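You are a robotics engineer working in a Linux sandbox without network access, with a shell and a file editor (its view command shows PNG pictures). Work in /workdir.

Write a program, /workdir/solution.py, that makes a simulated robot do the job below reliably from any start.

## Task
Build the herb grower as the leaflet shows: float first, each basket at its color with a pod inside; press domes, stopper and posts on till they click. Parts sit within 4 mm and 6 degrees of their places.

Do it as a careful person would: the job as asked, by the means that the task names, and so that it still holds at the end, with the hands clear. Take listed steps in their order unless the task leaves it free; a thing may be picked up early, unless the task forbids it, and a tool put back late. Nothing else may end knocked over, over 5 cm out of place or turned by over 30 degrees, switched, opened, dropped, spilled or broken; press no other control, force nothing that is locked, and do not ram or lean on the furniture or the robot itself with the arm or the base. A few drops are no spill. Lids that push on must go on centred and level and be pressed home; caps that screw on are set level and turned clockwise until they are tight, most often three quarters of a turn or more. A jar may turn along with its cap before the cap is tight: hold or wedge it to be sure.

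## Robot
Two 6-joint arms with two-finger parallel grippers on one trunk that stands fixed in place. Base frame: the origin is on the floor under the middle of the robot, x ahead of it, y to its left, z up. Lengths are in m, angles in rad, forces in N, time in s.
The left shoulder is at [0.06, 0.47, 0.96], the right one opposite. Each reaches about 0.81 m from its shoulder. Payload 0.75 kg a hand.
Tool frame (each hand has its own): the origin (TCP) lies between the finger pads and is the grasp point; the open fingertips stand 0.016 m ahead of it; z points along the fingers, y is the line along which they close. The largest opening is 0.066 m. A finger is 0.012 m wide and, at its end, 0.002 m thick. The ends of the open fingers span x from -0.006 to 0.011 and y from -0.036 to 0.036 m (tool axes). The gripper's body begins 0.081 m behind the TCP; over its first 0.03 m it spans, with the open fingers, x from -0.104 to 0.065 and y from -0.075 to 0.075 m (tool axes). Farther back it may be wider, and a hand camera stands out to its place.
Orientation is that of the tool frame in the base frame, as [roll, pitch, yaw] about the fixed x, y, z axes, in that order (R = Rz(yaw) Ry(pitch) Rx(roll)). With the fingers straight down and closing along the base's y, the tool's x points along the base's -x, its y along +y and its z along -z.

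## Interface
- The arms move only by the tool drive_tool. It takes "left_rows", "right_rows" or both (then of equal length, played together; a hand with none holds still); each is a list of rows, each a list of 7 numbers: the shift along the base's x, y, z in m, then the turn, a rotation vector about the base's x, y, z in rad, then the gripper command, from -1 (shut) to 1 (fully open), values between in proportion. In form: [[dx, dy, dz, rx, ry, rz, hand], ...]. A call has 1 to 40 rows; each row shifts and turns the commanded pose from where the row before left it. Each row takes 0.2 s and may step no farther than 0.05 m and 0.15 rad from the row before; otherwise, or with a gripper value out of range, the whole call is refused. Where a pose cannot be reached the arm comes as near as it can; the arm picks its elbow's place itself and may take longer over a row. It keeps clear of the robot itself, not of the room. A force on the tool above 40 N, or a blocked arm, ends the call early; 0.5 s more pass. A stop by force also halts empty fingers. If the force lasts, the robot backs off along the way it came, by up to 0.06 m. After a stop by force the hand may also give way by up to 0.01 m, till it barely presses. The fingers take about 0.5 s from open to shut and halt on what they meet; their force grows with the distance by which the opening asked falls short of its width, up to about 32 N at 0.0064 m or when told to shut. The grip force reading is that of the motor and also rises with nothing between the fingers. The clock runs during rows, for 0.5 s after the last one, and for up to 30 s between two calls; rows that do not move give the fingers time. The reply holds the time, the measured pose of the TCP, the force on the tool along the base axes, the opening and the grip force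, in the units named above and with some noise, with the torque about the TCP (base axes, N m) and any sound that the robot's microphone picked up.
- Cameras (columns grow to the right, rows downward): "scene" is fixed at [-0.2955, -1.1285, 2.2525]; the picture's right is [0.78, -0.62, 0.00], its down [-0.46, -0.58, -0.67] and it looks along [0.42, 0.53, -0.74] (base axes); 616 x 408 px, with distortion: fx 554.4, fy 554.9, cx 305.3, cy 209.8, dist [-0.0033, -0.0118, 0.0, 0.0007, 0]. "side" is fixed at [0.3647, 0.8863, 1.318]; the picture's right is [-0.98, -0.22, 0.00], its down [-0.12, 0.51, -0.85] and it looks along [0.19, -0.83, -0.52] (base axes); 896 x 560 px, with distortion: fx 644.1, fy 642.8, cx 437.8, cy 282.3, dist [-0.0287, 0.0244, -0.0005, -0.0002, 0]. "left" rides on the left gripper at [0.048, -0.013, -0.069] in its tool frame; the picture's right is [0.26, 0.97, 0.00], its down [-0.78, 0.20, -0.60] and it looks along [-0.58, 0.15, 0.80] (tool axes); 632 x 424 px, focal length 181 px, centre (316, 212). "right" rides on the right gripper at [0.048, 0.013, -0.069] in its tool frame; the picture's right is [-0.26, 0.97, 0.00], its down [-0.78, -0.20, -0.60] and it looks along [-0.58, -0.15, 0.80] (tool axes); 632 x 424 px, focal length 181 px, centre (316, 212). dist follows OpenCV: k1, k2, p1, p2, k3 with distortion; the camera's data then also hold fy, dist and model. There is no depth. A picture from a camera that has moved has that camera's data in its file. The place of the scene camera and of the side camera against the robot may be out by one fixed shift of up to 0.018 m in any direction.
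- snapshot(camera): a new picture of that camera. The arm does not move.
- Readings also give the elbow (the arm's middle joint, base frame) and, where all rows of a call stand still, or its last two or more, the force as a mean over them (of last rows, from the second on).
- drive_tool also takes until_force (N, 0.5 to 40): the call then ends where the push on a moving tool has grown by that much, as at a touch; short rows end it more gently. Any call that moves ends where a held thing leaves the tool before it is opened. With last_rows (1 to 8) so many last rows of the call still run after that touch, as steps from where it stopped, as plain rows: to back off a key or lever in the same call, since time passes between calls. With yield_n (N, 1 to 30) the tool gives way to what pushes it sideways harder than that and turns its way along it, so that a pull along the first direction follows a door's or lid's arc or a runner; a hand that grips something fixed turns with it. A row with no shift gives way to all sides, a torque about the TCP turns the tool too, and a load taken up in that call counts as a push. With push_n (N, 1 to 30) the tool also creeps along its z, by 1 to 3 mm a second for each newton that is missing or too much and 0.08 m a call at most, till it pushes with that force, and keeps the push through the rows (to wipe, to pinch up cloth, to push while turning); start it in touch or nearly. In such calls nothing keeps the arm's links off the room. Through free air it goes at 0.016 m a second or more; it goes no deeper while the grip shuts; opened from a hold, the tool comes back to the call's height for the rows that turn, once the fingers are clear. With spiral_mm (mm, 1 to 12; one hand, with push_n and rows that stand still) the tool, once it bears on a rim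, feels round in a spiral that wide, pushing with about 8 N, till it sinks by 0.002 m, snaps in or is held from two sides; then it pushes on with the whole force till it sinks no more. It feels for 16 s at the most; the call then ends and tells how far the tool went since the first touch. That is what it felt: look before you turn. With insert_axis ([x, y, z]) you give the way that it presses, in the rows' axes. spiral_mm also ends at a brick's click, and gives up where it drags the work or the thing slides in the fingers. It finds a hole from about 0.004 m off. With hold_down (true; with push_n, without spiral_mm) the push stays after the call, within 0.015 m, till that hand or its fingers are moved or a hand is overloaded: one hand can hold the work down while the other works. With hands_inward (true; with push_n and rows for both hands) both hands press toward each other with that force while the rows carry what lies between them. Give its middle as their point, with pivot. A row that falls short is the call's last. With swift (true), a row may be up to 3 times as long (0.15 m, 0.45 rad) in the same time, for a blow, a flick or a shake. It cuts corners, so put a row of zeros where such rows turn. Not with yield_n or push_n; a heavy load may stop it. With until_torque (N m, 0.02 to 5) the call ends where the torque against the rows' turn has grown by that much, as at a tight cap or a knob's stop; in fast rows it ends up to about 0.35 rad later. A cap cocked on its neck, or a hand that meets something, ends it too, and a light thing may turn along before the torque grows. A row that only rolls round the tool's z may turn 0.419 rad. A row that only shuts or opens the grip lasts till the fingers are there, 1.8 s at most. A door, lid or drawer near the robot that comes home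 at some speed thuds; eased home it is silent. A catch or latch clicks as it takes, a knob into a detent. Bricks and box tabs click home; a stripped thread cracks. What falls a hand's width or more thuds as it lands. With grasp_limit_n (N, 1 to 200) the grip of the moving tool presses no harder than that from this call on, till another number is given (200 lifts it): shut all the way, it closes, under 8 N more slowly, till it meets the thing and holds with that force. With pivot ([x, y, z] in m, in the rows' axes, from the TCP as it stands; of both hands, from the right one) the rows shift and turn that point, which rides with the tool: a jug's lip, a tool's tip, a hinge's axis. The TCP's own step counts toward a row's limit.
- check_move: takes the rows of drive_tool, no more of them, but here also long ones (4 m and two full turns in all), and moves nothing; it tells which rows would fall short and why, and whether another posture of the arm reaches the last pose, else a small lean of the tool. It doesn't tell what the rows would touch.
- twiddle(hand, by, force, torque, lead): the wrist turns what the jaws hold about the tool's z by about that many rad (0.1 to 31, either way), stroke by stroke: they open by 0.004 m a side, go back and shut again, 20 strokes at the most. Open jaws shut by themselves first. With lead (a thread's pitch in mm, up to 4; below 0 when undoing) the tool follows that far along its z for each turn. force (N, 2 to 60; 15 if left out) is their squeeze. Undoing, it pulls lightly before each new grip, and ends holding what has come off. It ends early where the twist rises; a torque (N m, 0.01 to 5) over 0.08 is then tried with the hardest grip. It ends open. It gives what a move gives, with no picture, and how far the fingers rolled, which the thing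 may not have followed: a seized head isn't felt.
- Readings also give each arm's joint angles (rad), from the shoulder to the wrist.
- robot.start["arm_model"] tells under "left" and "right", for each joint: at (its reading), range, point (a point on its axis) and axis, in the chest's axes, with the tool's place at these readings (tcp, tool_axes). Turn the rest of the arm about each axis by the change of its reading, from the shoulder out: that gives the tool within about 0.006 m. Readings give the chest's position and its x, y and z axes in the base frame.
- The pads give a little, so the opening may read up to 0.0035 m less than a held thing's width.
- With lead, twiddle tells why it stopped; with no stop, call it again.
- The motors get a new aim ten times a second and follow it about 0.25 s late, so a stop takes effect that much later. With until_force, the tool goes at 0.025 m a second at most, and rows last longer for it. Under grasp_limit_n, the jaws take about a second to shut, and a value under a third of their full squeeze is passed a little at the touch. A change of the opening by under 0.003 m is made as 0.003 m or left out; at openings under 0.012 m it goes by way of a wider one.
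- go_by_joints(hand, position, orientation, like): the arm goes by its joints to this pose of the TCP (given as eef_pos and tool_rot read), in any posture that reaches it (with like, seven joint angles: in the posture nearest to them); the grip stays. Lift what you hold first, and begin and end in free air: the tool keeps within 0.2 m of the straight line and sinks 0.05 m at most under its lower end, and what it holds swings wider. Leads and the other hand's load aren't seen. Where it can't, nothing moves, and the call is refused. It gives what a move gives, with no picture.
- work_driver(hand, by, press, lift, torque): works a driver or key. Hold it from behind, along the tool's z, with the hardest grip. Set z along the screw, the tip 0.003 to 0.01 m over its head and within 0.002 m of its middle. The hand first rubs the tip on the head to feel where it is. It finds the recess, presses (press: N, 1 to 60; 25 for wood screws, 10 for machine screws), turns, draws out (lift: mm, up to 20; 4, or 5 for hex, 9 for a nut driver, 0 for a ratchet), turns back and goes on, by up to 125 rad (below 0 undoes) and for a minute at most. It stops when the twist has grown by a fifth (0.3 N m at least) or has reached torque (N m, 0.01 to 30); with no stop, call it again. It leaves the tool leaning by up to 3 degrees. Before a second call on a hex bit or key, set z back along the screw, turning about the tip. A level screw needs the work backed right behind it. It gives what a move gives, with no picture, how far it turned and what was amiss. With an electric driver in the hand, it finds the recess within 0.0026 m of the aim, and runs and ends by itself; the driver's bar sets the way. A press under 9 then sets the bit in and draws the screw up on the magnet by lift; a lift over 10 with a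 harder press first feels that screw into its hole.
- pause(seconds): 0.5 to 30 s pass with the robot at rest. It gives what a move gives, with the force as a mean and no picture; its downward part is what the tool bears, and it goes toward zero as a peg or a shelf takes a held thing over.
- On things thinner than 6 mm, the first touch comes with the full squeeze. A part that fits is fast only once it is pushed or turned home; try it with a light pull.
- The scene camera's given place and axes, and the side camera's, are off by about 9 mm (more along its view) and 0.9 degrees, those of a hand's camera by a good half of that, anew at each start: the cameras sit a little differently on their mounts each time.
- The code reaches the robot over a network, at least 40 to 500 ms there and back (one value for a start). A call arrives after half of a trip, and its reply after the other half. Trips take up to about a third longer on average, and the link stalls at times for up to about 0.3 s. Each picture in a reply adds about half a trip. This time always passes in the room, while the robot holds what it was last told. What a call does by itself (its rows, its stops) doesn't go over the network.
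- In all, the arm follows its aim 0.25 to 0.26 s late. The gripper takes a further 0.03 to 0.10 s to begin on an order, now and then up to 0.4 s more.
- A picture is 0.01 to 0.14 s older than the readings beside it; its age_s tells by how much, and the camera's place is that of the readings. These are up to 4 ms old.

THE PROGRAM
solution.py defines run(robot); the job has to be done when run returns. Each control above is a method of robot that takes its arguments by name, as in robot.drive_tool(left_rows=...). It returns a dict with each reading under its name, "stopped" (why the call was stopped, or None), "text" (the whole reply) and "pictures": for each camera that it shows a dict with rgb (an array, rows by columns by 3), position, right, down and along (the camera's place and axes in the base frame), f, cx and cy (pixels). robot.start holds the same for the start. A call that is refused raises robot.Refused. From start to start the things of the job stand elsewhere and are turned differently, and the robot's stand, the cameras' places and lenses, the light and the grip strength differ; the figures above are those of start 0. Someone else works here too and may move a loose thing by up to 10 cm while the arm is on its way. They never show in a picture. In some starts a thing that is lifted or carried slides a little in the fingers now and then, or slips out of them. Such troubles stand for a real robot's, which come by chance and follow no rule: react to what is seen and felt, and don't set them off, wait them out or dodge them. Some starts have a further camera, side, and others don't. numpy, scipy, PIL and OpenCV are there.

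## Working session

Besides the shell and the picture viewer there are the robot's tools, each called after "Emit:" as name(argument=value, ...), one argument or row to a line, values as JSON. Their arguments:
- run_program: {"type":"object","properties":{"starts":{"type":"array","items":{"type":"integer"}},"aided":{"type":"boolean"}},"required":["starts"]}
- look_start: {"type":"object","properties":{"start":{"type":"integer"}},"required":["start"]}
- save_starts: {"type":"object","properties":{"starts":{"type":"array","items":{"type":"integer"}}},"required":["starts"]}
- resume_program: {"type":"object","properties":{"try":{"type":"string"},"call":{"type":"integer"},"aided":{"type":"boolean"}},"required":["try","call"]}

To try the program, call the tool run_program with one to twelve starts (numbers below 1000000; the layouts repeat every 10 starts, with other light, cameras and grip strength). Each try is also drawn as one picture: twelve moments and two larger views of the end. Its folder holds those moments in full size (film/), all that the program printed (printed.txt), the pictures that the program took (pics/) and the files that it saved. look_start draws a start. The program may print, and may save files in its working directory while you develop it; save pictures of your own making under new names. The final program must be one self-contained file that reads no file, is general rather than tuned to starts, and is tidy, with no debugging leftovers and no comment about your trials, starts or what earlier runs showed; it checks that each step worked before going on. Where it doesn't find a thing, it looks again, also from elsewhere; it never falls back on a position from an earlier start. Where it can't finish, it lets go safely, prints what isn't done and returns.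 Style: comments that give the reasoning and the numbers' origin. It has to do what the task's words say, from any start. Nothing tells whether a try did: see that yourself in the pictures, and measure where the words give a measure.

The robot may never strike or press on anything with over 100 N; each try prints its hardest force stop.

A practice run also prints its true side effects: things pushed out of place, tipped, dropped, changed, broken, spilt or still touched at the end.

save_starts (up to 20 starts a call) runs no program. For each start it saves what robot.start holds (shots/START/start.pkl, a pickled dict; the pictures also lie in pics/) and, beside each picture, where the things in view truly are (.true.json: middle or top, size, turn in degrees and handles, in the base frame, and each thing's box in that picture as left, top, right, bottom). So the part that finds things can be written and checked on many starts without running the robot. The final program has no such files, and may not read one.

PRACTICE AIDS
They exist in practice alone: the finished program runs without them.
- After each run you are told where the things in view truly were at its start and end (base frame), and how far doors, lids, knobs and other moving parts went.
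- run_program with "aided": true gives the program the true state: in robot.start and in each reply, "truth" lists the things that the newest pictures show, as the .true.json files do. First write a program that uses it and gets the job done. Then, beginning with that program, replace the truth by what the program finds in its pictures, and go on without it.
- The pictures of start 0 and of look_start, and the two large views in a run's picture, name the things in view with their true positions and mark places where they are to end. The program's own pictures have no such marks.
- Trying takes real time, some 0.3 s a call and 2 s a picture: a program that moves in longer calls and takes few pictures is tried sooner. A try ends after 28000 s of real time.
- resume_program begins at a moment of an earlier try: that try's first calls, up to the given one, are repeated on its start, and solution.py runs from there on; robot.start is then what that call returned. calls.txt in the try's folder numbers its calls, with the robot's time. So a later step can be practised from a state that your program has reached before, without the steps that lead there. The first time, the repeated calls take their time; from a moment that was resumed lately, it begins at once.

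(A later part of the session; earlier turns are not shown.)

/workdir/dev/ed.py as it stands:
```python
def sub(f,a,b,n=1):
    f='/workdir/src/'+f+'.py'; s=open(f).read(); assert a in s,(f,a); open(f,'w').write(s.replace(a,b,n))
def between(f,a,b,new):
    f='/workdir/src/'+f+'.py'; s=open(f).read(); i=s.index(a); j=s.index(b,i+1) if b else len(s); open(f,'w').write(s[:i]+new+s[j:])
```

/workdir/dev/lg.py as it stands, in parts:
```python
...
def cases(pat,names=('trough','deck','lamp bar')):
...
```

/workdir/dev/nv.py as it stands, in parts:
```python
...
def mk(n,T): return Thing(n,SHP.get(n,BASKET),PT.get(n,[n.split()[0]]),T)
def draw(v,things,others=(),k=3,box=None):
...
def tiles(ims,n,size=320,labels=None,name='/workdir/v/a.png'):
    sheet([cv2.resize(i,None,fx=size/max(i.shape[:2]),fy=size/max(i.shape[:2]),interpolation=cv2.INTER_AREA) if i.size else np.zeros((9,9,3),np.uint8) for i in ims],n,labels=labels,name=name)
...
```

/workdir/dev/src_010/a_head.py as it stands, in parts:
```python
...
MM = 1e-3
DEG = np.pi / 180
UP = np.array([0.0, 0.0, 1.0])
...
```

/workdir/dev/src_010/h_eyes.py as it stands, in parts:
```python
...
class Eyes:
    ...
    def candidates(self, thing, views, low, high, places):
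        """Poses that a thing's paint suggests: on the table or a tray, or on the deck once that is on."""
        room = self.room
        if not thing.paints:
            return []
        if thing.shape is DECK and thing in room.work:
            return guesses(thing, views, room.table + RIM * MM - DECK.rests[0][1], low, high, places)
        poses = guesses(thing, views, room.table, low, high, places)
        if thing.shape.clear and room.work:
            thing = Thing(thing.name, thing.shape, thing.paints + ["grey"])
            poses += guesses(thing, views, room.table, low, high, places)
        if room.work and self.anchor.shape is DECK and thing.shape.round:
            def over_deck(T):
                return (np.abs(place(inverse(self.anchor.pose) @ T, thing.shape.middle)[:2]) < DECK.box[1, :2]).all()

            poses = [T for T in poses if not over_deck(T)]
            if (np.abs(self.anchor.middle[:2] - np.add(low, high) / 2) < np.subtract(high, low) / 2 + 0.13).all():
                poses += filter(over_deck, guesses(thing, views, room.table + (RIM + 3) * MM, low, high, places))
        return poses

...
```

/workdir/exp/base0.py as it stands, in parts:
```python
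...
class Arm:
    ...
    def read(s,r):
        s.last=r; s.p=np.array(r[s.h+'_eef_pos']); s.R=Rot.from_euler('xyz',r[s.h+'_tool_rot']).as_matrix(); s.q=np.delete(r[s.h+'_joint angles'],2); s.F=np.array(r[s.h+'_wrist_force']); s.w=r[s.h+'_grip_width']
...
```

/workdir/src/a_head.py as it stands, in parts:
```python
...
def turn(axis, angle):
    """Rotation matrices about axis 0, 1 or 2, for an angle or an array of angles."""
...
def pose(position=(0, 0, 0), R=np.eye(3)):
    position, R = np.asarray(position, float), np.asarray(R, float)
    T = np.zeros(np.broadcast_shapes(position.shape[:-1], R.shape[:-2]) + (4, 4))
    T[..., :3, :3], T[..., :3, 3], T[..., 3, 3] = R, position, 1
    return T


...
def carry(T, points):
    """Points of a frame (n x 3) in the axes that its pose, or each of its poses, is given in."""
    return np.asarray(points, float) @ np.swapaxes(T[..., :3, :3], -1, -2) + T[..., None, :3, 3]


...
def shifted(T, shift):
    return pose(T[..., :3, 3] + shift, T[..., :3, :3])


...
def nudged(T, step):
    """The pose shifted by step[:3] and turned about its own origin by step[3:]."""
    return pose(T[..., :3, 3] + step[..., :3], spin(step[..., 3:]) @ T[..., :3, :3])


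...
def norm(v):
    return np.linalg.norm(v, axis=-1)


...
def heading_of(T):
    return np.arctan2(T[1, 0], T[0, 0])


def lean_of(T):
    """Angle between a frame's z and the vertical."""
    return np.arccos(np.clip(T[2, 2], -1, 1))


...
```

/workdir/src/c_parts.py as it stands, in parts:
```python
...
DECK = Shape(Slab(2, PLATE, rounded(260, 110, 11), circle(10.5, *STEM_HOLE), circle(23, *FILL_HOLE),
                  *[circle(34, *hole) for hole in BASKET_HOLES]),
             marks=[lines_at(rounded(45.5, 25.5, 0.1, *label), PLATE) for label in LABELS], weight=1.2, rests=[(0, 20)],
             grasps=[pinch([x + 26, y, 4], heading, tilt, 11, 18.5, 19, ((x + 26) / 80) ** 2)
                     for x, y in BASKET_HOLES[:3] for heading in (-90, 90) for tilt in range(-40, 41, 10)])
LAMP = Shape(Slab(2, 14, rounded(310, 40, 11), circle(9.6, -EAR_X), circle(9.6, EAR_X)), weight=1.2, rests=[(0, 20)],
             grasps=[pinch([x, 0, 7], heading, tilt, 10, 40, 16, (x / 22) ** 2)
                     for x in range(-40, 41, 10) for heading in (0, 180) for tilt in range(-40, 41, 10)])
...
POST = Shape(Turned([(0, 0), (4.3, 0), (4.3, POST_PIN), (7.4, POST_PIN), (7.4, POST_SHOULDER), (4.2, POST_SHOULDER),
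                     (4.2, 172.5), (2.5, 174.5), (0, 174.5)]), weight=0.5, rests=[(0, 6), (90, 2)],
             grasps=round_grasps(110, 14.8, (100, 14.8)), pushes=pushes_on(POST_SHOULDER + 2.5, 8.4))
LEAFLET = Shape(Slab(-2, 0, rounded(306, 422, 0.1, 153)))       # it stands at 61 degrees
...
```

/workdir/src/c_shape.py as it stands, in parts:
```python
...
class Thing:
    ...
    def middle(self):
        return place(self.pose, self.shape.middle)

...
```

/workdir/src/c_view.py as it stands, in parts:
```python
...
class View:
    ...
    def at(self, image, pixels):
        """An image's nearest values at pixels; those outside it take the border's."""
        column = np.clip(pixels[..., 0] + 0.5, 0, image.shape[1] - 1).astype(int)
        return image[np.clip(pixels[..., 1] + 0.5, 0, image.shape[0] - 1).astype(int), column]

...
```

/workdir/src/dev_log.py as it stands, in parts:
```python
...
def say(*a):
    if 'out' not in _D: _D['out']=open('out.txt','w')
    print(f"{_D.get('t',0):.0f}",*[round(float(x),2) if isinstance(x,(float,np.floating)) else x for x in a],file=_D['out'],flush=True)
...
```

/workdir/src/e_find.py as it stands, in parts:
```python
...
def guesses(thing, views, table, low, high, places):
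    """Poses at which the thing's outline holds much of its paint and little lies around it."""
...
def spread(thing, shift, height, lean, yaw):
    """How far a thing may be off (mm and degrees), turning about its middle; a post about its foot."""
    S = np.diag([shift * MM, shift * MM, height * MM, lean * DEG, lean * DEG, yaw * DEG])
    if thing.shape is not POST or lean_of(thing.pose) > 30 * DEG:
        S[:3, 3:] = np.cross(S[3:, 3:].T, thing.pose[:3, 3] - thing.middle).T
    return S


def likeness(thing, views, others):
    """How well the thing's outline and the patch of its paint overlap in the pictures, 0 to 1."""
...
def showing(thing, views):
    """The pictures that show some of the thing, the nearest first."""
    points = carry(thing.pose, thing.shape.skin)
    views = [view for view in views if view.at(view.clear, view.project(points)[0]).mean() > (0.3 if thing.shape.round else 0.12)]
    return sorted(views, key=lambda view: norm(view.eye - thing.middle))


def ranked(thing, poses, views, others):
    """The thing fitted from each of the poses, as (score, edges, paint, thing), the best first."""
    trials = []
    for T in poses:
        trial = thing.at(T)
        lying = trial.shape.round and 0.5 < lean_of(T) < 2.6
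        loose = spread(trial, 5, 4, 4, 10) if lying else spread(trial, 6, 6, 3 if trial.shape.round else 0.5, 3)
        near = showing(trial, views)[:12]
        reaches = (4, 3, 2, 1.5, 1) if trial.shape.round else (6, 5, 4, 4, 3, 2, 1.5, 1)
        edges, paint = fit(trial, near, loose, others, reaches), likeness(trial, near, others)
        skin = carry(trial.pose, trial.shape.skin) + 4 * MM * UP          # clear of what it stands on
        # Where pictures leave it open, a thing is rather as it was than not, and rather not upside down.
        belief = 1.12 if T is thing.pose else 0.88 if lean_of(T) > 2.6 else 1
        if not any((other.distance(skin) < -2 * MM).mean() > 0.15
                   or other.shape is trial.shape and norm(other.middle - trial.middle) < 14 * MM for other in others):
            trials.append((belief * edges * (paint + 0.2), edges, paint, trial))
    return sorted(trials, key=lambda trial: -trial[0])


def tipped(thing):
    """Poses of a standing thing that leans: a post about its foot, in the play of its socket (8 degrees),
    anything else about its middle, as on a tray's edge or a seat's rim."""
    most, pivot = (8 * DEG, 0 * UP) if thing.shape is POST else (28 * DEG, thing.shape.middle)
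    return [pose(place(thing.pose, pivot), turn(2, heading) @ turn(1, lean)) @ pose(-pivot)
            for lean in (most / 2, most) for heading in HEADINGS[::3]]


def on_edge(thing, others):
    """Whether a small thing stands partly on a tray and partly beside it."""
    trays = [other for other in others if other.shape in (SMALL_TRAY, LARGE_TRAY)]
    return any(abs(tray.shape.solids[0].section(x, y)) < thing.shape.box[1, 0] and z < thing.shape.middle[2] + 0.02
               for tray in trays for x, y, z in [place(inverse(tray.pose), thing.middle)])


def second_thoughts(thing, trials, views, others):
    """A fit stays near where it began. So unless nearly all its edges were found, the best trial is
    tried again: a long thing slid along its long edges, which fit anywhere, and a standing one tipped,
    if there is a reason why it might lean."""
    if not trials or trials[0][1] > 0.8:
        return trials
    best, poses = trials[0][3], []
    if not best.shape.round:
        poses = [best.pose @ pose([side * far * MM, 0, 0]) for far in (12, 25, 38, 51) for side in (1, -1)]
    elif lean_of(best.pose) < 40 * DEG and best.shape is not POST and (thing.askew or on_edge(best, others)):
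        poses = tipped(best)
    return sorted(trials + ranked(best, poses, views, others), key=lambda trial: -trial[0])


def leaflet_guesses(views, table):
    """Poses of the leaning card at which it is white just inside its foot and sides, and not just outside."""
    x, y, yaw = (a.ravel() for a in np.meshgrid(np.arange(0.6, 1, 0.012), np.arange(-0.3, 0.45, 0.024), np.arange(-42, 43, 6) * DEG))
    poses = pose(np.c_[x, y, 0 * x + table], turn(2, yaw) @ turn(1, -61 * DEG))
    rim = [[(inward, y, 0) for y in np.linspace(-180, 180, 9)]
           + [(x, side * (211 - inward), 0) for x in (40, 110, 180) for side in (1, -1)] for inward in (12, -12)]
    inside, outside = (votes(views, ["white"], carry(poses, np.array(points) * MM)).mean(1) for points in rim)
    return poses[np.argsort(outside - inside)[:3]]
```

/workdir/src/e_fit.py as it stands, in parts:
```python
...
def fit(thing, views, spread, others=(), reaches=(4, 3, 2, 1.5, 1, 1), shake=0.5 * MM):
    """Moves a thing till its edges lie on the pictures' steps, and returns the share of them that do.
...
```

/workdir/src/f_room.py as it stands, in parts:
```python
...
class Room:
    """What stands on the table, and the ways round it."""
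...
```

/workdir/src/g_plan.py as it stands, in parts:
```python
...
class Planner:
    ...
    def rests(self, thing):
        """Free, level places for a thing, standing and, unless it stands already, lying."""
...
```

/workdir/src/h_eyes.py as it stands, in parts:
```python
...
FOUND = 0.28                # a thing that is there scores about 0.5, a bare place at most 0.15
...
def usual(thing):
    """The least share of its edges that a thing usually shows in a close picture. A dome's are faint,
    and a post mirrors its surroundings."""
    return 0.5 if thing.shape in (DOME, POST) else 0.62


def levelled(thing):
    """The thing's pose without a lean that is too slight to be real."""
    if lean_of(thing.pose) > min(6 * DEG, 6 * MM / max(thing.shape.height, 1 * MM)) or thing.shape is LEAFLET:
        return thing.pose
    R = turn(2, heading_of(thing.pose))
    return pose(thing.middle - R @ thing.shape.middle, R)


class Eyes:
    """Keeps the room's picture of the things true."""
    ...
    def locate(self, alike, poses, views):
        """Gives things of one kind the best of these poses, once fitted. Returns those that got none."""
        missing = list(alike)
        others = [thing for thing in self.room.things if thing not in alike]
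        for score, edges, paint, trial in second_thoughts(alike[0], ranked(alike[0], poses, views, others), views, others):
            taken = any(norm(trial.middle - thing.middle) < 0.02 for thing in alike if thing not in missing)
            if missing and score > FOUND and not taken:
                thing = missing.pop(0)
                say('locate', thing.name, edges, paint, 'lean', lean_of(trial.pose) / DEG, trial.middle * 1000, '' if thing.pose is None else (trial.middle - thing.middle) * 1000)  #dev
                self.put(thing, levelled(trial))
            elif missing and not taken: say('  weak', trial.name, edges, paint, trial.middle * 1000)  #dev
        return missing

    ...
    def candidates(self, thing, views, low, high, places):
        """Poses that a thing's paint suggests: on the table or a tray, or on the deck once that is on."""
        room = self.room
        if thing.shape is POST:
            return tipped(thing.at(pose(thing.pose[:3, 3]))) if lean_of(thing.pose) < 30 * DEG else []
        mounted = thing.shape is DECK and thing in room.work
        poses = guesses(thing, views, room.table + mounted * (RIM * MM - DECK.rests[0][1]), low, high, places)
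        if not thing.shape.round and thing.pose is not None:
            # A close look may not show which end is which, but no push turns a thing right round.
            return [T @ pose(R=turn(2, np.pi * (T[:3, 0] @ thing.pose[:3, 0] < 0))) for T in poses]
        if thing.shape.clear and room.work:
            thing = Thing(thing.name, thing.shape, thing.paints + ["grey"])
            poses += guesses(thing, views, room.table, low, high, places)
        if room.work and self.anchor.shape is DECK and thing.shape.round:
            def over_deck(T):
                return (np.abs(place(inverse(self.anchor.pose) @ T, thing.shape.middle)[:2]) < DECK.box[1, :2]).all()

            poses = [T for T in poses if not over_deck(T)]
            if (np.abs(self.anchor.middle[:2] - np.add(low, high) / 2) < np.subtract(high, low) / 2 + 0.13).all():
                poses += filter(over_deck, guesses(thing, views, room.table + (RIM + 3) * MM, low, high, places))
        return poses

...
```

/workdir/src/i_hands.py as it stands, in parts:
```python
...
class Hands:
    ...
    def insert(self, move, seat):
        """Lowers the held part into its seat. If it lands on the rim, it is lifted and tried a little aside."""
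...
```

```bash
cd /workdir/dev && cat > lg2.py <<'E'
from lg import *
def ranked2(thing, poses, views, others, wide=True):
    trials = []
    for T in poses:
        trial = thing.at(T)
        near = showing(trial, views)[:12]
        if wide: fit(trial, near, spread(trial,6,.2,.02,3), others, (6,5,4,3,2))
        edges = fit(trial, near, spread(trial,3,1.5,.4,1.5), others, (2,2,1.5,1,1))
        paint = likeness(trial, near, others)
        trials.append((edges * (paint + 0.2), edges, paint, trial))
    return sorted(trials, key=lambda trial: -trial[0])
def climb(thing,trials,views,others,z):
    for k in range(3):
        if trials[0][1]>.85: break
        best=trials[0]; T=best[3].pose; R=turn(2,heading_of(T)); T=pose([*(best[3].middle-R@thing.shape.middle)[:2],z],R)
        kicks=[(0,0,0),(5,0,0),(-5,0,0),(0,4,0),(0,-4,0),(0,0,2),(0,0,-2)]
        new=ranked2(thing,[T@pose([x*MM,y*MM,0],turn(2,a*DEG)) for x,y,a in kicks],views,others,False)
        trials=sorted(trials+new,key=lambda t:-t[0])
        if trials[0][1]<best[1]+.02: break
    return trials
for r,t,name,views,prior,others,tr,TT,n in cases(sys.argv[1],('trough',)):
    T=n['things'][0][1]
    if TT[:3,0]@T[:3,0]<0: TT=TT@pose(R=turn(2,np.pi))
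    ref=mk(name,TT); e=fit(ref,views,spread(ref,2,2,.5,1),others,(2,2,1.5,1,1))
    th=mk(name,prior); room=Room(); room.table=n['table']; room.things=others+[th]; room.work=[th]; ey=Eyes(room,list(r.arms.values()))
    t0=time.time(); spot=th.middle[:2]; reach=.02 if len(views)==2 else .13
    P=[shifted(prior,(room.table-prior[2,3])*UP)]+ey.candidates(th,views,spot-reach-th.shape.radius,spot+reach+th.shape.radius,2); t1=time.time()
    a=ranked2(th,P,views,others); t2=time.time(); b=climb(th,a,views,others,room.table); t3=time.time()
    d=lambda x:(x.middle-ref.middle)*1000
    if max(norm(d(a[0][3])),norm(d(b[0][3])),norm(d(mk(name,T))))>1.8: say(r.d[-11:],int(t),'ref',e,'was',d(mk(name,T)),'| a',a[0][1],d(a[0][3]),'| b',b[0][1],d(b[0][3]),'t',t1-t0,t2-t1,t3-t2)
E
python lg2.py '01[01]_*' | cut -c1-170
```

```text
010_start41 130 ref 0.7 was [1.2 1.  0.8] | a 0.66 [1.2 1.3 0.3] | b 0.65 [1.5 2.1 0.9] t 0.36 0.64 0.45
010_start41 202 ref 0.89 was [ 3.  -2.6 -4.9] | a 0.9 [-0.   0.   0.6] | b 0.9 [-0.   0.   0.6] t 0.37 0.56 0.0
010_start43 1038 ref 0.86 was [ 0.2 -3.5 -4. ] | a 0.9 [ 0.9 -1.7 -3. ] | b 0.9 [ 0.9 -1.7 -3. ] t 0.36 0.43 0.0
011_start52 163 ref 0.84 was [ 0.2  0.  -0.3] | a 0.41 [ 9.6 26.3  0.2] | b 0.43 [11.2 30.  -0.3] t 0.38 0.63 0.42
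011_start53 141 ref 0.79 was [-0.9 -2.  -0.9] | a 0.9 [-1.4 -1.3 -0.4] | b 0.9 [-1.4 -1.3 -0.4] t 0.37 0.64 0.0
011_start53 535 ref 0.72 was [ 2.2  0.  -3. ] | a 0.76 [-0.  -0.6  2.4] | b 0.62 [ 2.4 -3.6  0.7] t 0.37 0.47 0.31
011_start53 702 ref 0.74 was [-0.4 -3.6 -1.5] | a 0.69 [-1.  -3.2  0.4] | b 0.68 [ 0.9 -6.3  0.7] t 0.37 0.46 0.37
011_start53 912 ref 0.69 was [ 0.4 -2.8  0.1] | a 0.64 [-1.  -3.7  0.7] | b 0.79 [-1.8 -1.3  0.7] t 0.37 0.41 0.91
011_start54 142 ref 0.81 was [0.9 0.2 1.7] | a 0.84 [0.2 0.4 0.8] | b 0.88 [-0.1  0.   0.3] t 0.37 0.63 0.44
011_start54 639 ref 0.85 was [ 1.8 -1.7 -1.2] | a 0.84 [0.9 0.5 1.6] | b 0.87 [0.3 0.3 0.7] t 0.37 0.63 0.43
011_start58 144 ref 0.85 was [-1.8 -4.8 -3.7] | a 0.95 [-0.2  1.3  1.3] | b 0.95 [-0.2  1.3  1.3] t 0.37 0.6 0.0
011_start58 457 ref 0.93 was [-2.4 -7.7 -5.8] | a 0.94 [0.1 0.4 0.6] | b 0.94 [0.1 0.4 0.6] t 0.36 0.59 0.0
011_start58 564 ref 0.68 was [-4.  -8.1 -6.9] | a 0.7 [-0.5  0.   0.9] | b 0.82 [-0.3  1.   0. ] t 0.38 0.45 0.65
011_start58 581 ref 0.73 was [-0.7  0.2  2.1] | a 0.64 [-0.4 -4.4 -0.1] | b 0.73 [-0.2  0.6  0.2] t 0.53 0.59 1.06
011_start59 182 ref 0.81 was [-0.5  0.9  1.7] | a 0.93 [-0.5  1.   1.2] | b 0.93 [-0.5  1.   1.2] t 0.36 0.58 0.0
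011_start59 924 ref 0.91 was [ 1.3 -2.2 -1.9] | a 0.79 [ 0.3 -0.6  1.8] | b 0.92 [-1.   1.3  1.8] t 0.37 0.56 0.39
011_start59 973 ref 0.74 was [ 2.1 -3.9 -3.1] | a 0.66 [ 2.7 -2.8  0.5] | b 0.73 [-0.1  0.3  1.2] t 0.37 0.56 1.22
011_start59 983 ref 0.78 was [  2.8  -5.6 -18.1] | a 0.72 [ 1.1 -1.7  0.6] | b 0.76 [ 0.3 -0.7  0.7] t 0.54 0.65 1.2
011_start59 1007 ref 0.77 was [ 1.2 -3.7 -9.8] | a 0.59 [ 1.1 -2.9  0.4] | b 0.79 [-0.3  0.7  1.3] t 0.36 0.56 0.83
011_start59 1028 ref 0.72 was [ 2.2 -1.1 -5.2] | a 0.62 [ 1.6 -2.4  0.9] | b 0.77 [-0.9  0.8  1.6] t 0.36 0.61 0.84
011_start59 1049 ref 0.76 was [ 2.1 -1.7 -3.1] | a 0.72 [ 2.1 -2.2  0.5] | b 0.73 [-0.5  0.8  2.1] t 0.37 0.6 0.41
011_start59 1096 ref 0.68 was [ 0.8 -1.  -1.8] | a 0.73 [-0.7  1.   2.4] | b 0.73 [-0.7  1.   2.4] t 0.37 0.58 0.41
011_start60 173 ref 0.91 was [-0.3 -0.1  1.1] | a 0.78 [ 4.2  2.2 -0. ] | b 0.91 [-0.2 -0.   0.6] t 0.36 0.56 0.39
011_start60 440 ref 0.91 was [  8.5  -2.2 -13.8] | a 0.71 [ 1.1 -1.6  1. ] | b 0.91 [-0.   0.1  0.9] t 0.35 0.59 0.86
011_start60 524 ref 0.94 was [ 1.7 -0.6 -4. ] | a 0.94 [-0.1  0.2  0.7] | b 0.94 [-0.1  0.2  0.7] t 0.36 0.62 0.0
011_start61 247 ref 0.75 was [ 0.  -0.1  0. ] | a 0.34 [-4.8  7.9  0.6] | b 0.74 [-0.1 -0.1 -0.1] t 0.39 0.56 1.25
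011_start62 159 ref 0.79 was [ 0.  -0.1 -0.2] | a 0.48 [10.6 28.9 -1.3] | b 0.48 [10.6 28.9 -1.3] t 0.37 0.55 0.4
011_start63 687 ref 0.88 was [ 3.6 -5.  -3.9] | a 0.76 [ 0.  -0.3  0.6] | b 0.87 [-0.1 -0.   0.1] t 0.36 0.63 0.44
```

```bash
cd /workdir/dev && cat > lg3.py <<'E'
from lg import *
exec(open('lg2.py').read().split('def climb')[0].split('from lg import *')[1])
def climb(thing,trials,views,others):
    for k in range(4):
        if trials[0][1]>.85: break
        best=trials[0]; T=best[3].pose
        kicks=np.vstack([np.diag([5*MM,4*MM,6*MM,4*DEG,2.5*DEG,2*DEG])*s for s in(1,-1)])
        P=[T@nudged(pose(),k) for k in kicks]
        new=ranked2(thing,P,views,others,False)
        trials=sorted(trials+new,key=lambda t:-t[0])
        if trials[0][1]<best[1]+.02: break
    return trials
ims=[];lab=[]
for r,t,name,views,prior,others,tr,TT,n in cases(sys.argv[1],('deck','lamp bar')):
    T=n['things'][0][1]
    th=mk(name,prior); room=Room(); room.table=n['table']; room.things=others+[th]; room.work=[x for x in others if x.name=='trough']; ey=Eyes(room,list(r.arms.values()))
    t0=time.time(); spot=th.middle[:2]; reach=.02 if len(views)==2 else .13
    P=[prior]+ey.candidates(th,views,spot-reach-th.shape.radius,spot+reach+th.shape.radius,2); t1=time.time()
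    a=ranked2(th,P,views,others); t2=time.time(); b=climb(th,a,views,others); t3=time.time()
    d=lambda x:(x.middle-mk(name,TT).middle)*1000
    if max(norm(d(a[0][3])),norm(d(b[0][3])),norm(d(mk(name,T))))>3.5:
        say(r.d[-11:],int(t),name,'tilt',tr['tilt'],'was',d(mk(name,T)),'| a',a[0][1],d(a[0][3]),'| b',b[0][1],d(b[0][3]),lean_of(b[0][3].pose)/DEG,'t',t3-t2)
        ims.append(draw(views[0],[b[0][3]],others,box=30)); lab.append(f'{r.d[-2:]} {t:.0f}')
tiles(ims[:20],4,420,lab)
E
python lg3.py '01[01]_*' | cut -c1-170
```

```text
011_start53 544 deck tilt 7 was [  3.   11.5 -14.2] | a 0.39 [ 84.8 -58.2 -58.6] | b 0.41 [ 84.  -57.9 -58.9] 2.85 t 0.98
011_start53 560 deck tilt 7 was [-5.8  1.2  0.6] | a 0.45 [  1.7  10.1 -13.6] | b 0.54 [-1.7  5.7 -2.2] 2.51 t 2.14
011_start53 582 deck tilt 7 was [-6.  -0.   7.7] | a 0.56 [-3.5  0.2 -1.2] | b 0.86 [-3.2  1.2  5.3] 6.35 t 1.0
011_start53 712 deck tilt 7 was [-2.9  1.7  6.8] | a 0.7 [-3.   1.8  6.7] | b 0.88 [-2.8  1.4  6. ] 7.19 t 0.49
011_start53 834 deck tilt 0 was [-3.8  2.   5.8] | a 0.86 [-3.3  1.5  3.2] | b 0.86 [-3.3  1.5  3.2] 1.22 t 0.0
011_start53 921 deck tilt 0 was [  2.6 -11.5 -20.2] | a 0.84 [-3.1  0.6  4.6] | b 0.93 [-3.   0.7  5.1] 0.41 t 0.5
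011_start53 937 deck tilt 0 was [  2.6 -11.5 -20.2] | a 0.37 [  1.7  -8.9 -20.7] | b 0.38 [ -0.5  -5.5 -21. ] 0.43 t 0.51
011_start53 954 deck tilt 0 was [  0.7  -9.  -19.9] | a 0.38 [  0.2  -8.6 -19.9] | b 0.4 [ -0.5  -8.7 -12.6] 1.33 t 0.77
011_start53 977 deck tilt 0 was [ 10.7   4.5 -10.1] | a 0.35 [-22.1 -20.8 -43.9] | b 0.34 [-22.5 -21.8 -43.5] 3.97 t 0.57
011_start53 991 deck tilt 0 was [-3.5  1.   2.9] | a 0.41 [ 5.5  4.9 -8.3] | b 0.97 [-3.2  1.3  2.5] 0.71 t 1.89
011_start55 1038 lamp bar tilt 1 was [-25.6 -20.6 -17.2] | a 0.48 [  3.8   2.9 -16.4] | b 0.48 [ 2.  -0.3 -8.4] 8.27 t 0.37
011_start55 1054 lamp bar tilt 1 was [-25.6 -20.6 -17.2] | a 0.49 [-24.2 -22.8 -17. ] | b 0.55 [-20.7 -21.8 -17.4] 0.9 t 0.77
011_start55 1065 lamp bar tilt 1 was [-25.  -22.1 -16.8] | a 0.49 [-25.1 -22.5 -17.5] | b 0.49 [-21.2 -19.1 -17.2] 0.52 t 0.57
011_start55 1087 lamp bar tilt 1 was [-25.  -22.1 -16.8] | a 0.47 [-24.4 -23.3 -16.9] | b 0.57 [-20.1 -21.1 -17.2] 0.52 t 1.18
011_start55 1099 lamp bar tilt 1 was [-26.4 -22.2 -14.8] | a 0.51 [-25.4 -22.2 -16.9] | b 0.52 [-21.6 -18.8 -16.6] 0.79 t 0.56
011_start55 1121 lamp bar tilt 1 was [-26.4 -22.2 -14.8] | a 0.5 [-24.6 -22.8 -15.5] | b 0.5 [-23.6 -23.4 -16.2] 0.24 t 0.39
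011_start55 1135 lamp bar tilt 1 was [-0.3  0.9  0.3] | a 0.53 [-23.9 -19.8 -16.3] | b 0.53 [-20.5 -17.2 -16.8] 0.17 t 0.55
011_start58 602 deck tilt 14 was [1.1 3.3 0.6] | a 0.52 [ 1.   1.9 -7.5] | b 0.94 [1.3 2.6 2.6] 13.39 t 1.84
011_start58 615 deck tilt 14 was [1.3 3.7 6.8] | a 0.57 [1.  3.5 0.5] | b 0.93 [1.2 2.6 2.8] 12.6 t 0.9
011_start58 628 deck tilt 14 was [1.1 3.7 6.8] | a 0.61 [1.3 3.8 7.4] | b 0.95 [1.1 2.7 2.7] 12.98 t 1.34
011_start58 641 deck tilt 14 was [1.2 3.5 6.3] | a 0.61 [1.4 3.7 7.7] | b 0.91 [1.3 2.8 2.8] 12.62 t 1.32
011_start58 654 deck tilt 14 was [1.1 3.3 7. ] | a 0.63 [1.4 3.5 7.1] | b 0.62 [1.4 3.5 7.8] 6.06 t 0.42
011_start58 667 deck tilt 14 was [1.2 3.3 7.2] | a 0.62 [1.6 3.6 7.1] | b 0.63 [1.4 3.5 7.6] 5.96 t 0.4
011_start58 680 deck tilt 14 was [1.3 3.6 6.9] | a 0.59 [1.5 3.7 7.8] | b 0.94 [1.3 2.7 2.7] 12.98 t 1.25
011_start58 694 deck tilt 14 was [1.2 3.3 7.2] | a 0.59 [1.4 3.5 7.4] | b 0.94 [1.3 2.6 2.8] 12.84 t 1.25
011_start59 796 deck tilt 5 was [-1.8  3.6  6.3] | a 0.74 [-2.   3.6  6. ] | b 0.96 [-1.7  3.4  5.9] 5.23 t 0.46
011_start59 934 deck tilt 13 was [-7.1 16.4 12.6] | a 0.44 [-8.3 12.2  4.2] | b 0.45 [-5.9 10.3  6.1] 1.47 t 0.45
011_start59 947 deck tilt 13 was [ -4.9 -15.5 -30.8] | a 0.48 [-5.9 19.9 12.9] | b 0.49 [-4.1 16.6 13. ] 0.72 t 0.48
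011_start60 611 deck tilt 0 was [-47.1 -15.8   8.8] | a 0.53 [-1.8  6.9 11.4] | b 0.66 [-1.5  2.5  7.8] 4.93 t 1.48
011_start60 622 deck tilt 0 was [-1.4  2.   4.1] | a 0.55 [-48.3 -15.6  10.6] | b 0.54 [-48.6 -15.2  11.6] 3.24 t 0.44
011_start62 1022 deck tilt 0 was [-1.  -0.4  0.8] | a 0.33 [ 9.3 -6.1  1.2] | b 0.34 [ 4.7 -4.5  1.9] 0.65 t 0.47
```

View /workdir/v/a.png

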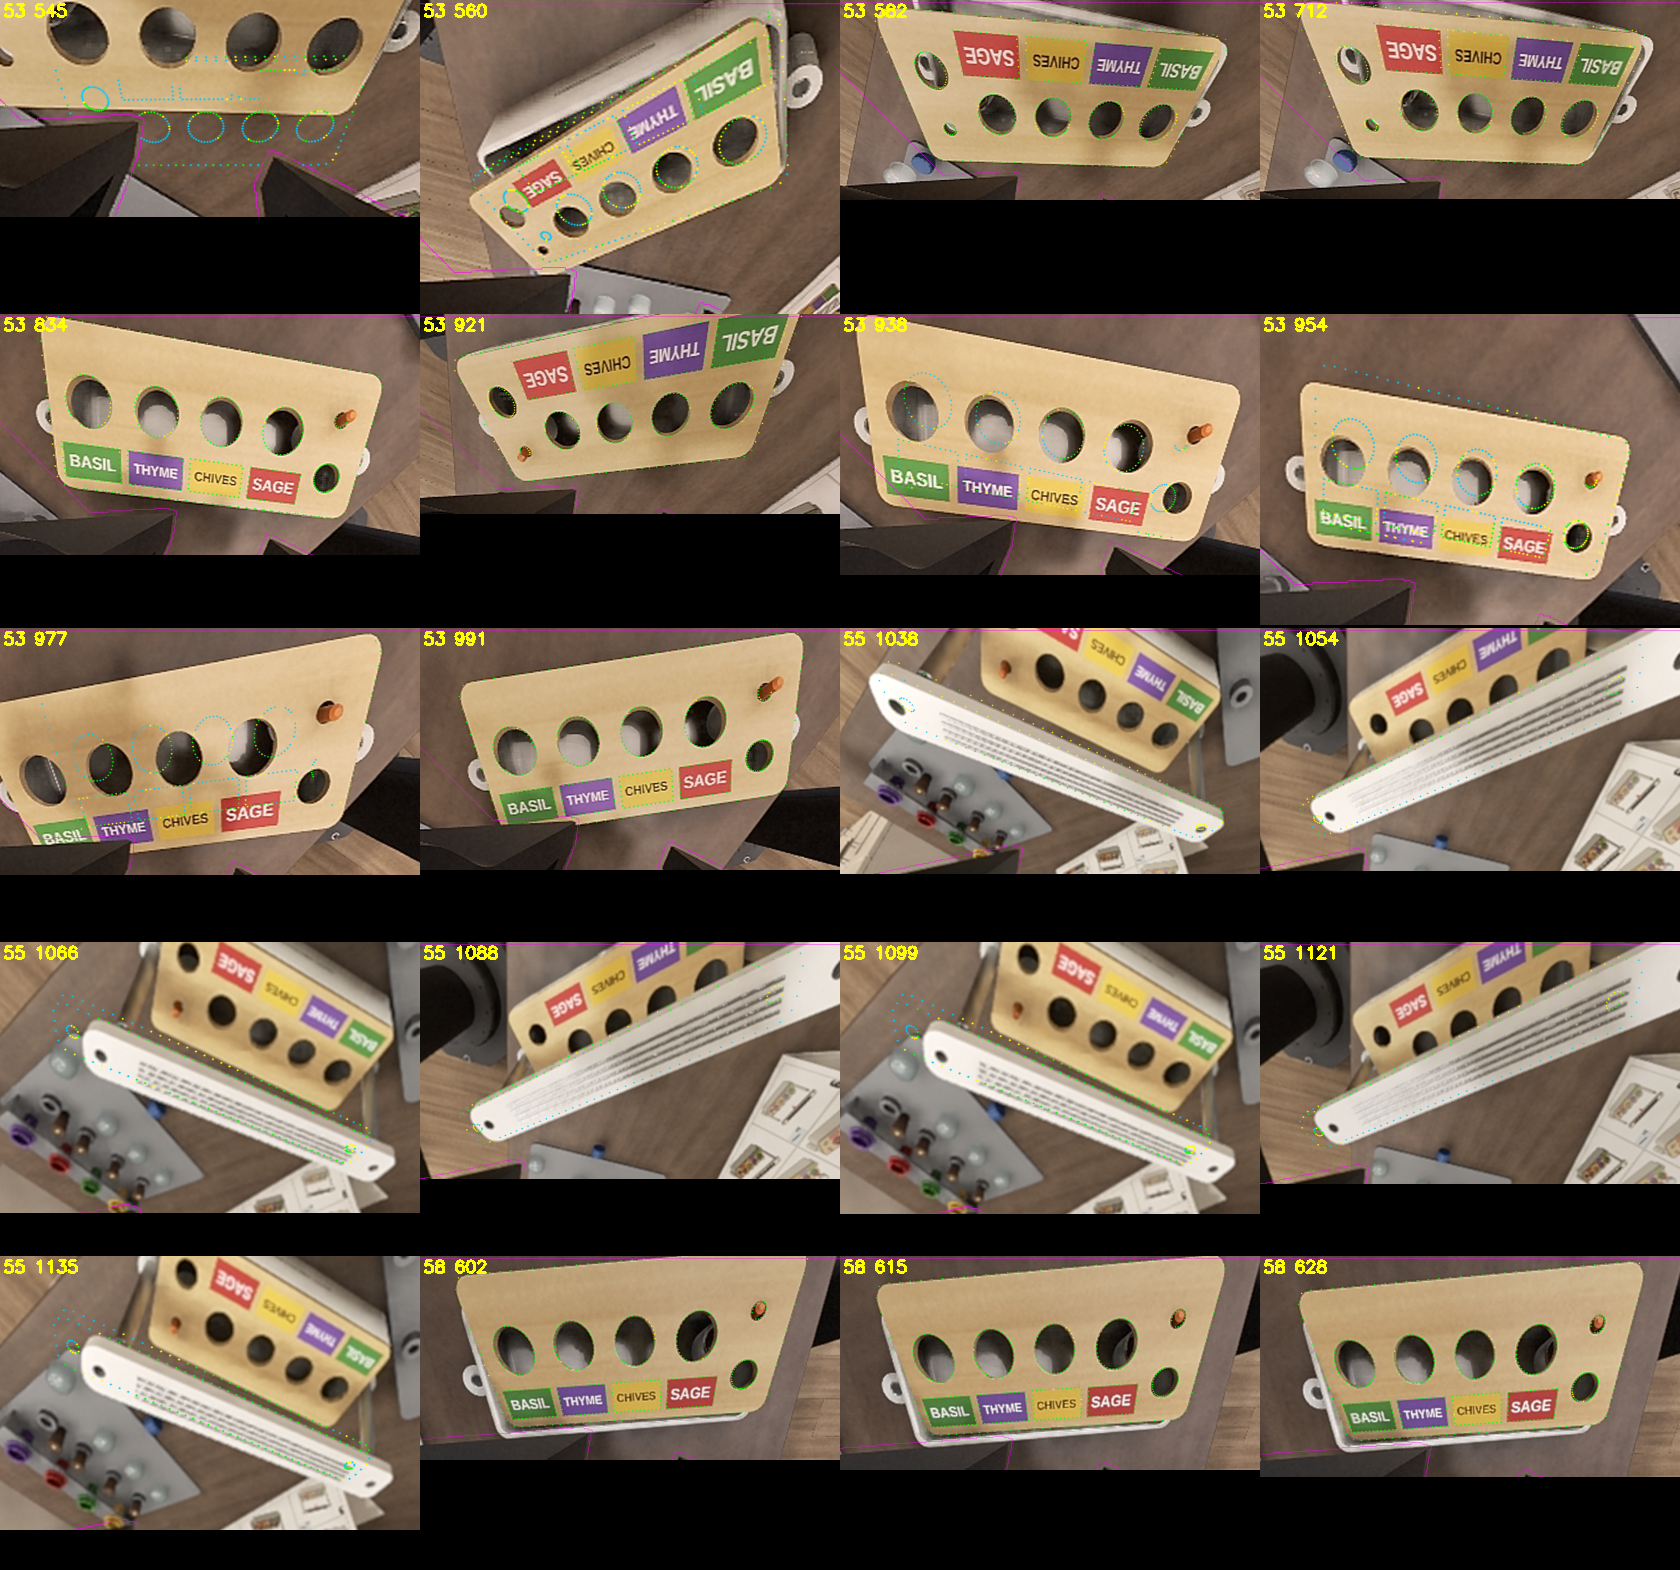

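```bash
cd /workdir && cp -r src dev/src_011b && cat > /tmp/e.py <<'E'
import sys; sys.path.insert(0,'dev')
from ed import *
between('e_find','def ranked(','        skin = carry(trial.pose','''def ranked(thing, poses, views, others, rough=True):
    """The thing fitted from each of the poses, as (score, edges, paint, thing), the best first."""
    trials = []
    for T in poses:
        trial = thing.at(T)
        near = showing(trial, views)[:12]
        if trial.shape.round:
            loose = spread(trial, 5, 4, 4, 10) if 0.5 < lean_of(T) < 2.6 else spread(trial, 6, 6, 3, 3)
            edges = fit(trial, near, loose, others, (4, 3, 2, 1.5, 1))
        else:
            # Reaching far, a fit would use height and lean to put two parallel edges on one step.
            if rough:
                fit(trial, near, spread(trial, 6, 0.2, 0.02, 3), others, (6, 5, 4, 3, 2))
            edges = fit(trial, near, spread(trial, 3, 1.5, 0.4, 1.5), others, (2, 2, 1.5, 1, 1))
        paint = likeness(trial, near, others)
''')
between('e_find','def second_thoughts(','def leaflet_guesses','''def second_thoughts(thing, trials, views, others):
    """A fit stays near where it began, so unless nearly all edges were found the best trial is tried again.
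    A standing thing is tipped, if there is a reason why it might lean. A long thing is slid along its long
    edges, which fit anywhere, and then, as long as that helps, moved each way by the 5 mm between its edges."""
    def tried(poses, rough):
        return sorted(trials + ranked(trials[0][3], poses, views, others, rough), key=lambda trial: -trial[0])

    if not trials or trials[0][1] > 0.8:
        return trials
    best = trials[0][3]
    if best.shape.round:
        may_lean = lean_of(best.pose) < 40 * DEG and best.shape is not POST and (thing.askew or on_edge(best, others))
        return tried(tipped(best) if may_lean else [], True)
    trials = tried([best.pose @ pose([side * far * MM, 0, 0]) for far in (0, 12, 25, 38, 51) for side in (1, -1)][1:], True)
    kicks = np.diag([5 * MM, 4 * MM, 6 * MM, 4 * DEG, 2.5 * DEG, 2 * DEG])[slice(None) if best.shape in (DECK, LAMP) else [0, 1, 5]]
    for _ in range(4):
        before = trials[0][1]
        if before < 0.85:
            trials = tried(trials[0][3].pose @ nudged(pose(), np.vstack([kicks, -kicks])), False)
        if trials[0][1] < before + 0.02:
            break
    return trials


''')
sub('h_eyes','''    if lean_of(thing.pose) > min(6 * DEG, 6 * MM / max(thing.shape.height, 1 * MM)) or thing.shape is LEAFLET:''',
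'''    if lean_of(thing.pose) > min(6 * DEG, 6 * MM / (thing.shape.height if thing.shape.round else thing.shape.radius)):''')
between('h_eyes','        mounted = thing.shape is DECK','        if thing.shape.clear and room.work','''        poses = guesses(thing, views, room.table, low, high, places)
        if not thing.shape.round and thing.pose is not None:
            # Left at its seat, a long part may ride 16 mm high on the posts' pins or the float's stem.
            level = thing.middle[2] - thing.shape.middle[2] - thing.shape.rests[0][1]
            for raised in (0, 8 * MM, 16 * MM) if level > room.table + 0.02 else ():
                poses += guesses(thing, views, level + raised, low, high, 1)
            # A close look may not show which end is which, but no push turns a thing right round.
            return [T @ pose(R=turn(2, np.pi * (T[:3, 0] @ thing.pose[:3, 0] < 0))) for T in poses]
''')
sub('h_eyes','''            if missing and score > FOUND and not taken:''','''            clear = trial.shape.round or alike[0].pose is None or edges > usual(trial) - 0.04
            if missing and score > FOUND and clear and not taken:''')
E
python /tmp/e.py && cd dev && cat > lg4.py <<'E'
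from lg import *
import nv
nv.say=lambda *a:None; sy=say
last={}
for r,t,name,views,prior,others,tr,TT,n in cases(sys.argv[1]):
    T=n['things'][0][1]
    if TT[:3,0]@T[:3,0]<0: TT=TT@pose(R=turn(2,np.pi))
    if name=='trough' and norm(prior[:2,3]-T[:2,3])>.02 and len(sys.argv)<3: prior=shifted(T,[.004,-.003,0])
    if name!='trough' and norm(prior[:3,3]-TT[:3,3])>.012 and abs(TT[2,3]-.76)>.02: prior=dict(n['room'])['trough']@pose([0,0,.066 if name=='deck' else .190])
    th=mk(name,prior); room=Room(); room.table=n['table']; room.things=others+[th]; room.work=[x for x in room.things if x.name=='trough']; ey=Eyes(room,list(r.arms.values()))
    t0=time.time(); spot=th.middle[:2]; reach=.02 if len(views)==2 else .13
    P=[prior]+ey.candidates(th,views,spot-reach-th.shape.radius,spot+reach+th.shape.radius,2)
    a=second_thoughts(th,ranked(th,P,views,others),views,others); t3=time.time()
    d=lambda x:(x.middle-mk(name,TT).middle)*1000
    if not a: sy(r.d[-11:],int(t),name,'none'); continue
    if max(norm(d(a[0][3])),norm(d(mk(name,T))))>3.5 or a[0][1]<.66:
        sy(r.d[-11:],int(t),name,len(views),'tilt',tr['tilt'],'was',d(mk(name,T)),'| now',a[0][1],d(a[0][3]),lean_of(a[0][3].pose)/DEG,'t',t3-t0)
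E
python lg4.py '01[01]_*' | cut -c1-150
```

```text
010_start41 130 trough 2 tilt 0 was [ 1.8  2.6 -0.3] | now 0.64 [ 1.5  2.6 -0. ] 0.53 t 2.41
010_start41 202 trough 2 tilt 0 was [ 2.6 -3.  -6.5] | now 0.9 [-0.4 -0.4 -1.1] 0.45 t 0.89
010_start43 138 trough 2 tilt 0 was [ 0.1 -1.4 -2.2] | now 0.87 [-0.1 -1.5 -3.5] 0.42 t 0.97
010_start43 1038 trough 2 tilt 0 was [ 0.5 -4.2 -5.5] | now 0.9 [ 1.4 -3.5 -6. ] 0.2 t 0.87
010_start45 570 trough 2 tilt 0 was [0.  0.  0.4] | now 0.65 [-0.5 -0.1 -0.2] 0.51 t 2.33
010_start45 640 trough 2 tilt 0 was [-0.2  0.   0.2] | now 0.64 [-0.4  0.   0.3] 0.42 t 2.42
010_start45 719 trough 2 tilt 0 was [-0.3 -0.3 -1.1] | now 0.64 [-0.5 -0.   0.5] 0.44 t 2.42
010_start49 158 trough 2 tilt 0 was [ 0.  -0.2 -2.5] | now 0.57 [ 0.3 -0.3 -2.6] 0.22 t 2.08
011_start53 141 trough 2 tilt 0 was [-2.4 -2.2  1.3] | now 0.9 [-2.8 -1.5  1.8] 0.53 t 0.99
011_start53 535 trough 2 tilt 0 was [ 0.4 -2.  -2.1] | now 0.43 [-39.8   9.6   2.9] 0.35 t 1.95
011_start53 544 deck 2 tilt 7 was [  3.   11.5 -14.2] | now 0.46 [ -0.3   6.1 -15.4] 0.31 t 2.98
011_start53 560 deck 3 tilt 7 was [-5.8  1.2  0.6] | now 0.95 [-4.1  1.3  4.1] 7.02 t 4.27
011_start53 582 deck 2 tilt 7 was [-6.  -0.   7.7] | now 0.93 [-3.   0.3  4.6] 6.6 t 3.0
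011_start53 702 trough 2 tilt 0 was [-1.6 -3.1 -0.5] | now 0.77 [-0.6 -2.5 -2.2] 0.26 t 1.98
011_start53 712 deck 2 tilt 7 was [-2.9  1.7  6.8] | now 0.88 [-2.8  1.3  6. ] 7.19 t 3.0
011_start53 834 deck 2 tilt 0 was [-3.8  2.   5.8] | now 0.85 [-3.4  1.4  3.1] 1.24 t 1.83
011_start53 912 trough 2 tilt 0 was [ 1.2 -3.4  0.7] | now 0.69 [-1.9 -6.   0.1] 0.73 t 1.66
011_start53 921 deck 2 tilt 0 was [  2.6 -11.5 -20.2] | now 0.85 [-3.   0.5  4.5] 0.64 t 1.89
011_start53 937 deck 2 tilt 0 was [  2.6 -11.5 -20.2] | now 0.97 [-3.6  0.8  3. ] 0.79 t 1.85
011_start53 954 deck 3 tilt 0 was [  0.7  -9.  -19.9] | now 0.83 [-3.8  1.3  2.9] 0.72 t 2.76
011_start53 977 deck 2 tilt 0 was [ 10.7   4.5 -10.1] | now 0.96 [-3.3  1.4  2.5] 0.84 t 1.86
011_start53 991 deck 2 tilt 0 was [-3.5  1.   2.9] | now 0.97 [-3.4  1.1  2.7] 0.75 t 1.84
011_start55 1038 lamp bar 2 tilt 1 was [-25.6 -20.6 -17.2] | now 0.91 [-0.5  0.1 -0.1] 0.28 t 1.68
011_start55 1054 lamp bar 2 tilt 1 was [-25.6 -20.6 -17.2] | now 0.87 [-0.2 -0.3 -0.3] 0.29 t 1.67
011_start55 1065 lamp bar 3 tilt 1 was [-25.  -22.1 -16.8] | now 0.91 [-0.8  0.4  0.7] 0.48 t 2.5
011_start55 1087 lamp bar 2 tilt 1 was [-25.  -22.1 -16.8] | now 0.86 [-0.2 -0.4 -0.3] 0.31 t 1.65
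011_start55 1099 lamp bar 3 tilt 1 was [-26.4 -22.2 -14.8] | now 0.92 [-0.9  0.6  1. ] 0.39 t 2.54
011_start55 1121 lamp bar 2 tilt 1 was [-26.4 -22.2 -14.8] | now 0.85 [-0.2 -0.3 -0.2] 0.29 t 1.72
011_start58 144 trough 2 tilt 0 was [-1.1 -4.2 -4. ] | now 0.92 [0.5 2.1 1.6] 0.25 t 0.94
011_start58 457 trough 2 tilt 0 was [-1.6 -6.6 -5.5] | now 0.94 [0.9 1.4 0.9] 0.21 t 1.01
011_start58 564 trough 2 tilt 0 was [-3.  -6.8 -5.6] | now 0.6 [ 1.2  1.8 -3.3] 1.86 t 2.52
011_start58 581 trough 3 tilt 0 was [-0.4  2.4  4. ] | now 0.48 [260.5  65.5   2. ] 1.08 t 2.59
011_start58 602 deck 2 tilt 14 was [1.1 3.3 0.6] | now 0.9 [1.4 2.8 2.5] 12.64 t 4.18
011_start58 615 deck 2 tilt 14 was [1.3 3.7 6.8] | now 0.92 [1.1 2.6 2.8] 12.53 t 3.56
011_start58 628 deck 2 tilt 14 was [1.1 3.7 6.8] | now 0.62 [1.2 3.8 7.3] 1.48 t 3.05
011_start58 641 deck 2 tilt 14 was [1.2 3.5 6.3] | now 0.61 [1.4 3.7 7.7] 1.51 t 3.07
011_start58 654 deck 2 tilt 14 was [1.1 3.3 7. ] | now 0.63 [1.4 3.5 7. ] 1.3 t 3.04
011_start58 667 deck 2 tilt 14 was [1.2 3.3 7.2] | now 0.63 [1.6 3.6 7.1] 1.17 t 3.01
011_start58 680 deck 2 tilt 14 was [1.3 3.6 6.9] | now 0.59 [1.5 3.7 7.8] 1.5 t 3.06
011_start58 694 deck 2 tilt 14 was [1.2 3.3 7.2] | now 0.94 [1.3 2.6 2.8] 12.79 t 4.07
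011_start59 144 trough 2 tilt 0 was [-1.9  1.3  3.1] | now 0.89 [-1.6  1.6  1.2] 0.48 t 1.02
011_start59 182 trough 2 tilt 0 was [-1.7  2.1  3.8] | now 0.92 [-1.8  2.2  4.2] 0.24 t 0.98
011_start59 796 deck 2 tilt 5 was [-1.8  3.6  6.3] | now 0.89 [-1.6  2.9  4.9] 3.86 t 2.02
011_start59 934 deck 2 tilt 13 was [-7.1 16.4 12.6] | now 0.97 [0.1 1.  3.6] 12.49 t 3.07
011_start59 947 deck 2 tilt 13 was [ -4.9 -15.5 -30.8] | now 0.98 [0.  1.6 4.6] 12.78 t 3.68
011_start59 983 trough 3 tilt 0 was [  2.   -4.8 -15.8] | now 0.73 [ 0.3 -0.9  0.8] 0.21 t 3.57
011_start59 1007 trough 2 tilt 0 was [ 0.6 -3.1 -8.4] | now 0.7 [ 10.3  -0.5 -14.2] 1.69 t 2.48
011_start59 1028 trough 2 tilt 0 was [ 2.9 -0.9 -5. ] | now 0.67 [ 3.7 -1.7 -7.8] 0.64 t 2.61
011_start59 1049 trough 2 tilt 0 was [ 1.6 -0.8 -1.5] | now 0.66 [ 3.4 -1.6 -6.8] 0.76 t 2.56
011_start60 440 trough 2 tilt 0 was [  7.6  -2.6 -13.4] | now 0.67 [ 1.2 -2.2 -0.6] 0.6 t 2.58
011_start60 611 deck 2 tilt 0 was [-47.1 -15.8   8.8] | now 0.58 [-5.2  3.7 11.6] 1.63 t 3.79
011_start60 622 deck 2 tilt 0 was [-1.4  2.   4.1] | now 0.96 [-1.1  1.6  2.9] 0.49 t 2.03
011_start63 687 trough 2 tilt 0 was [ 2.7 -5.1 -2.5] | now 0.88 [-1.   0.   1.6] 0.75 t 2.07
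```

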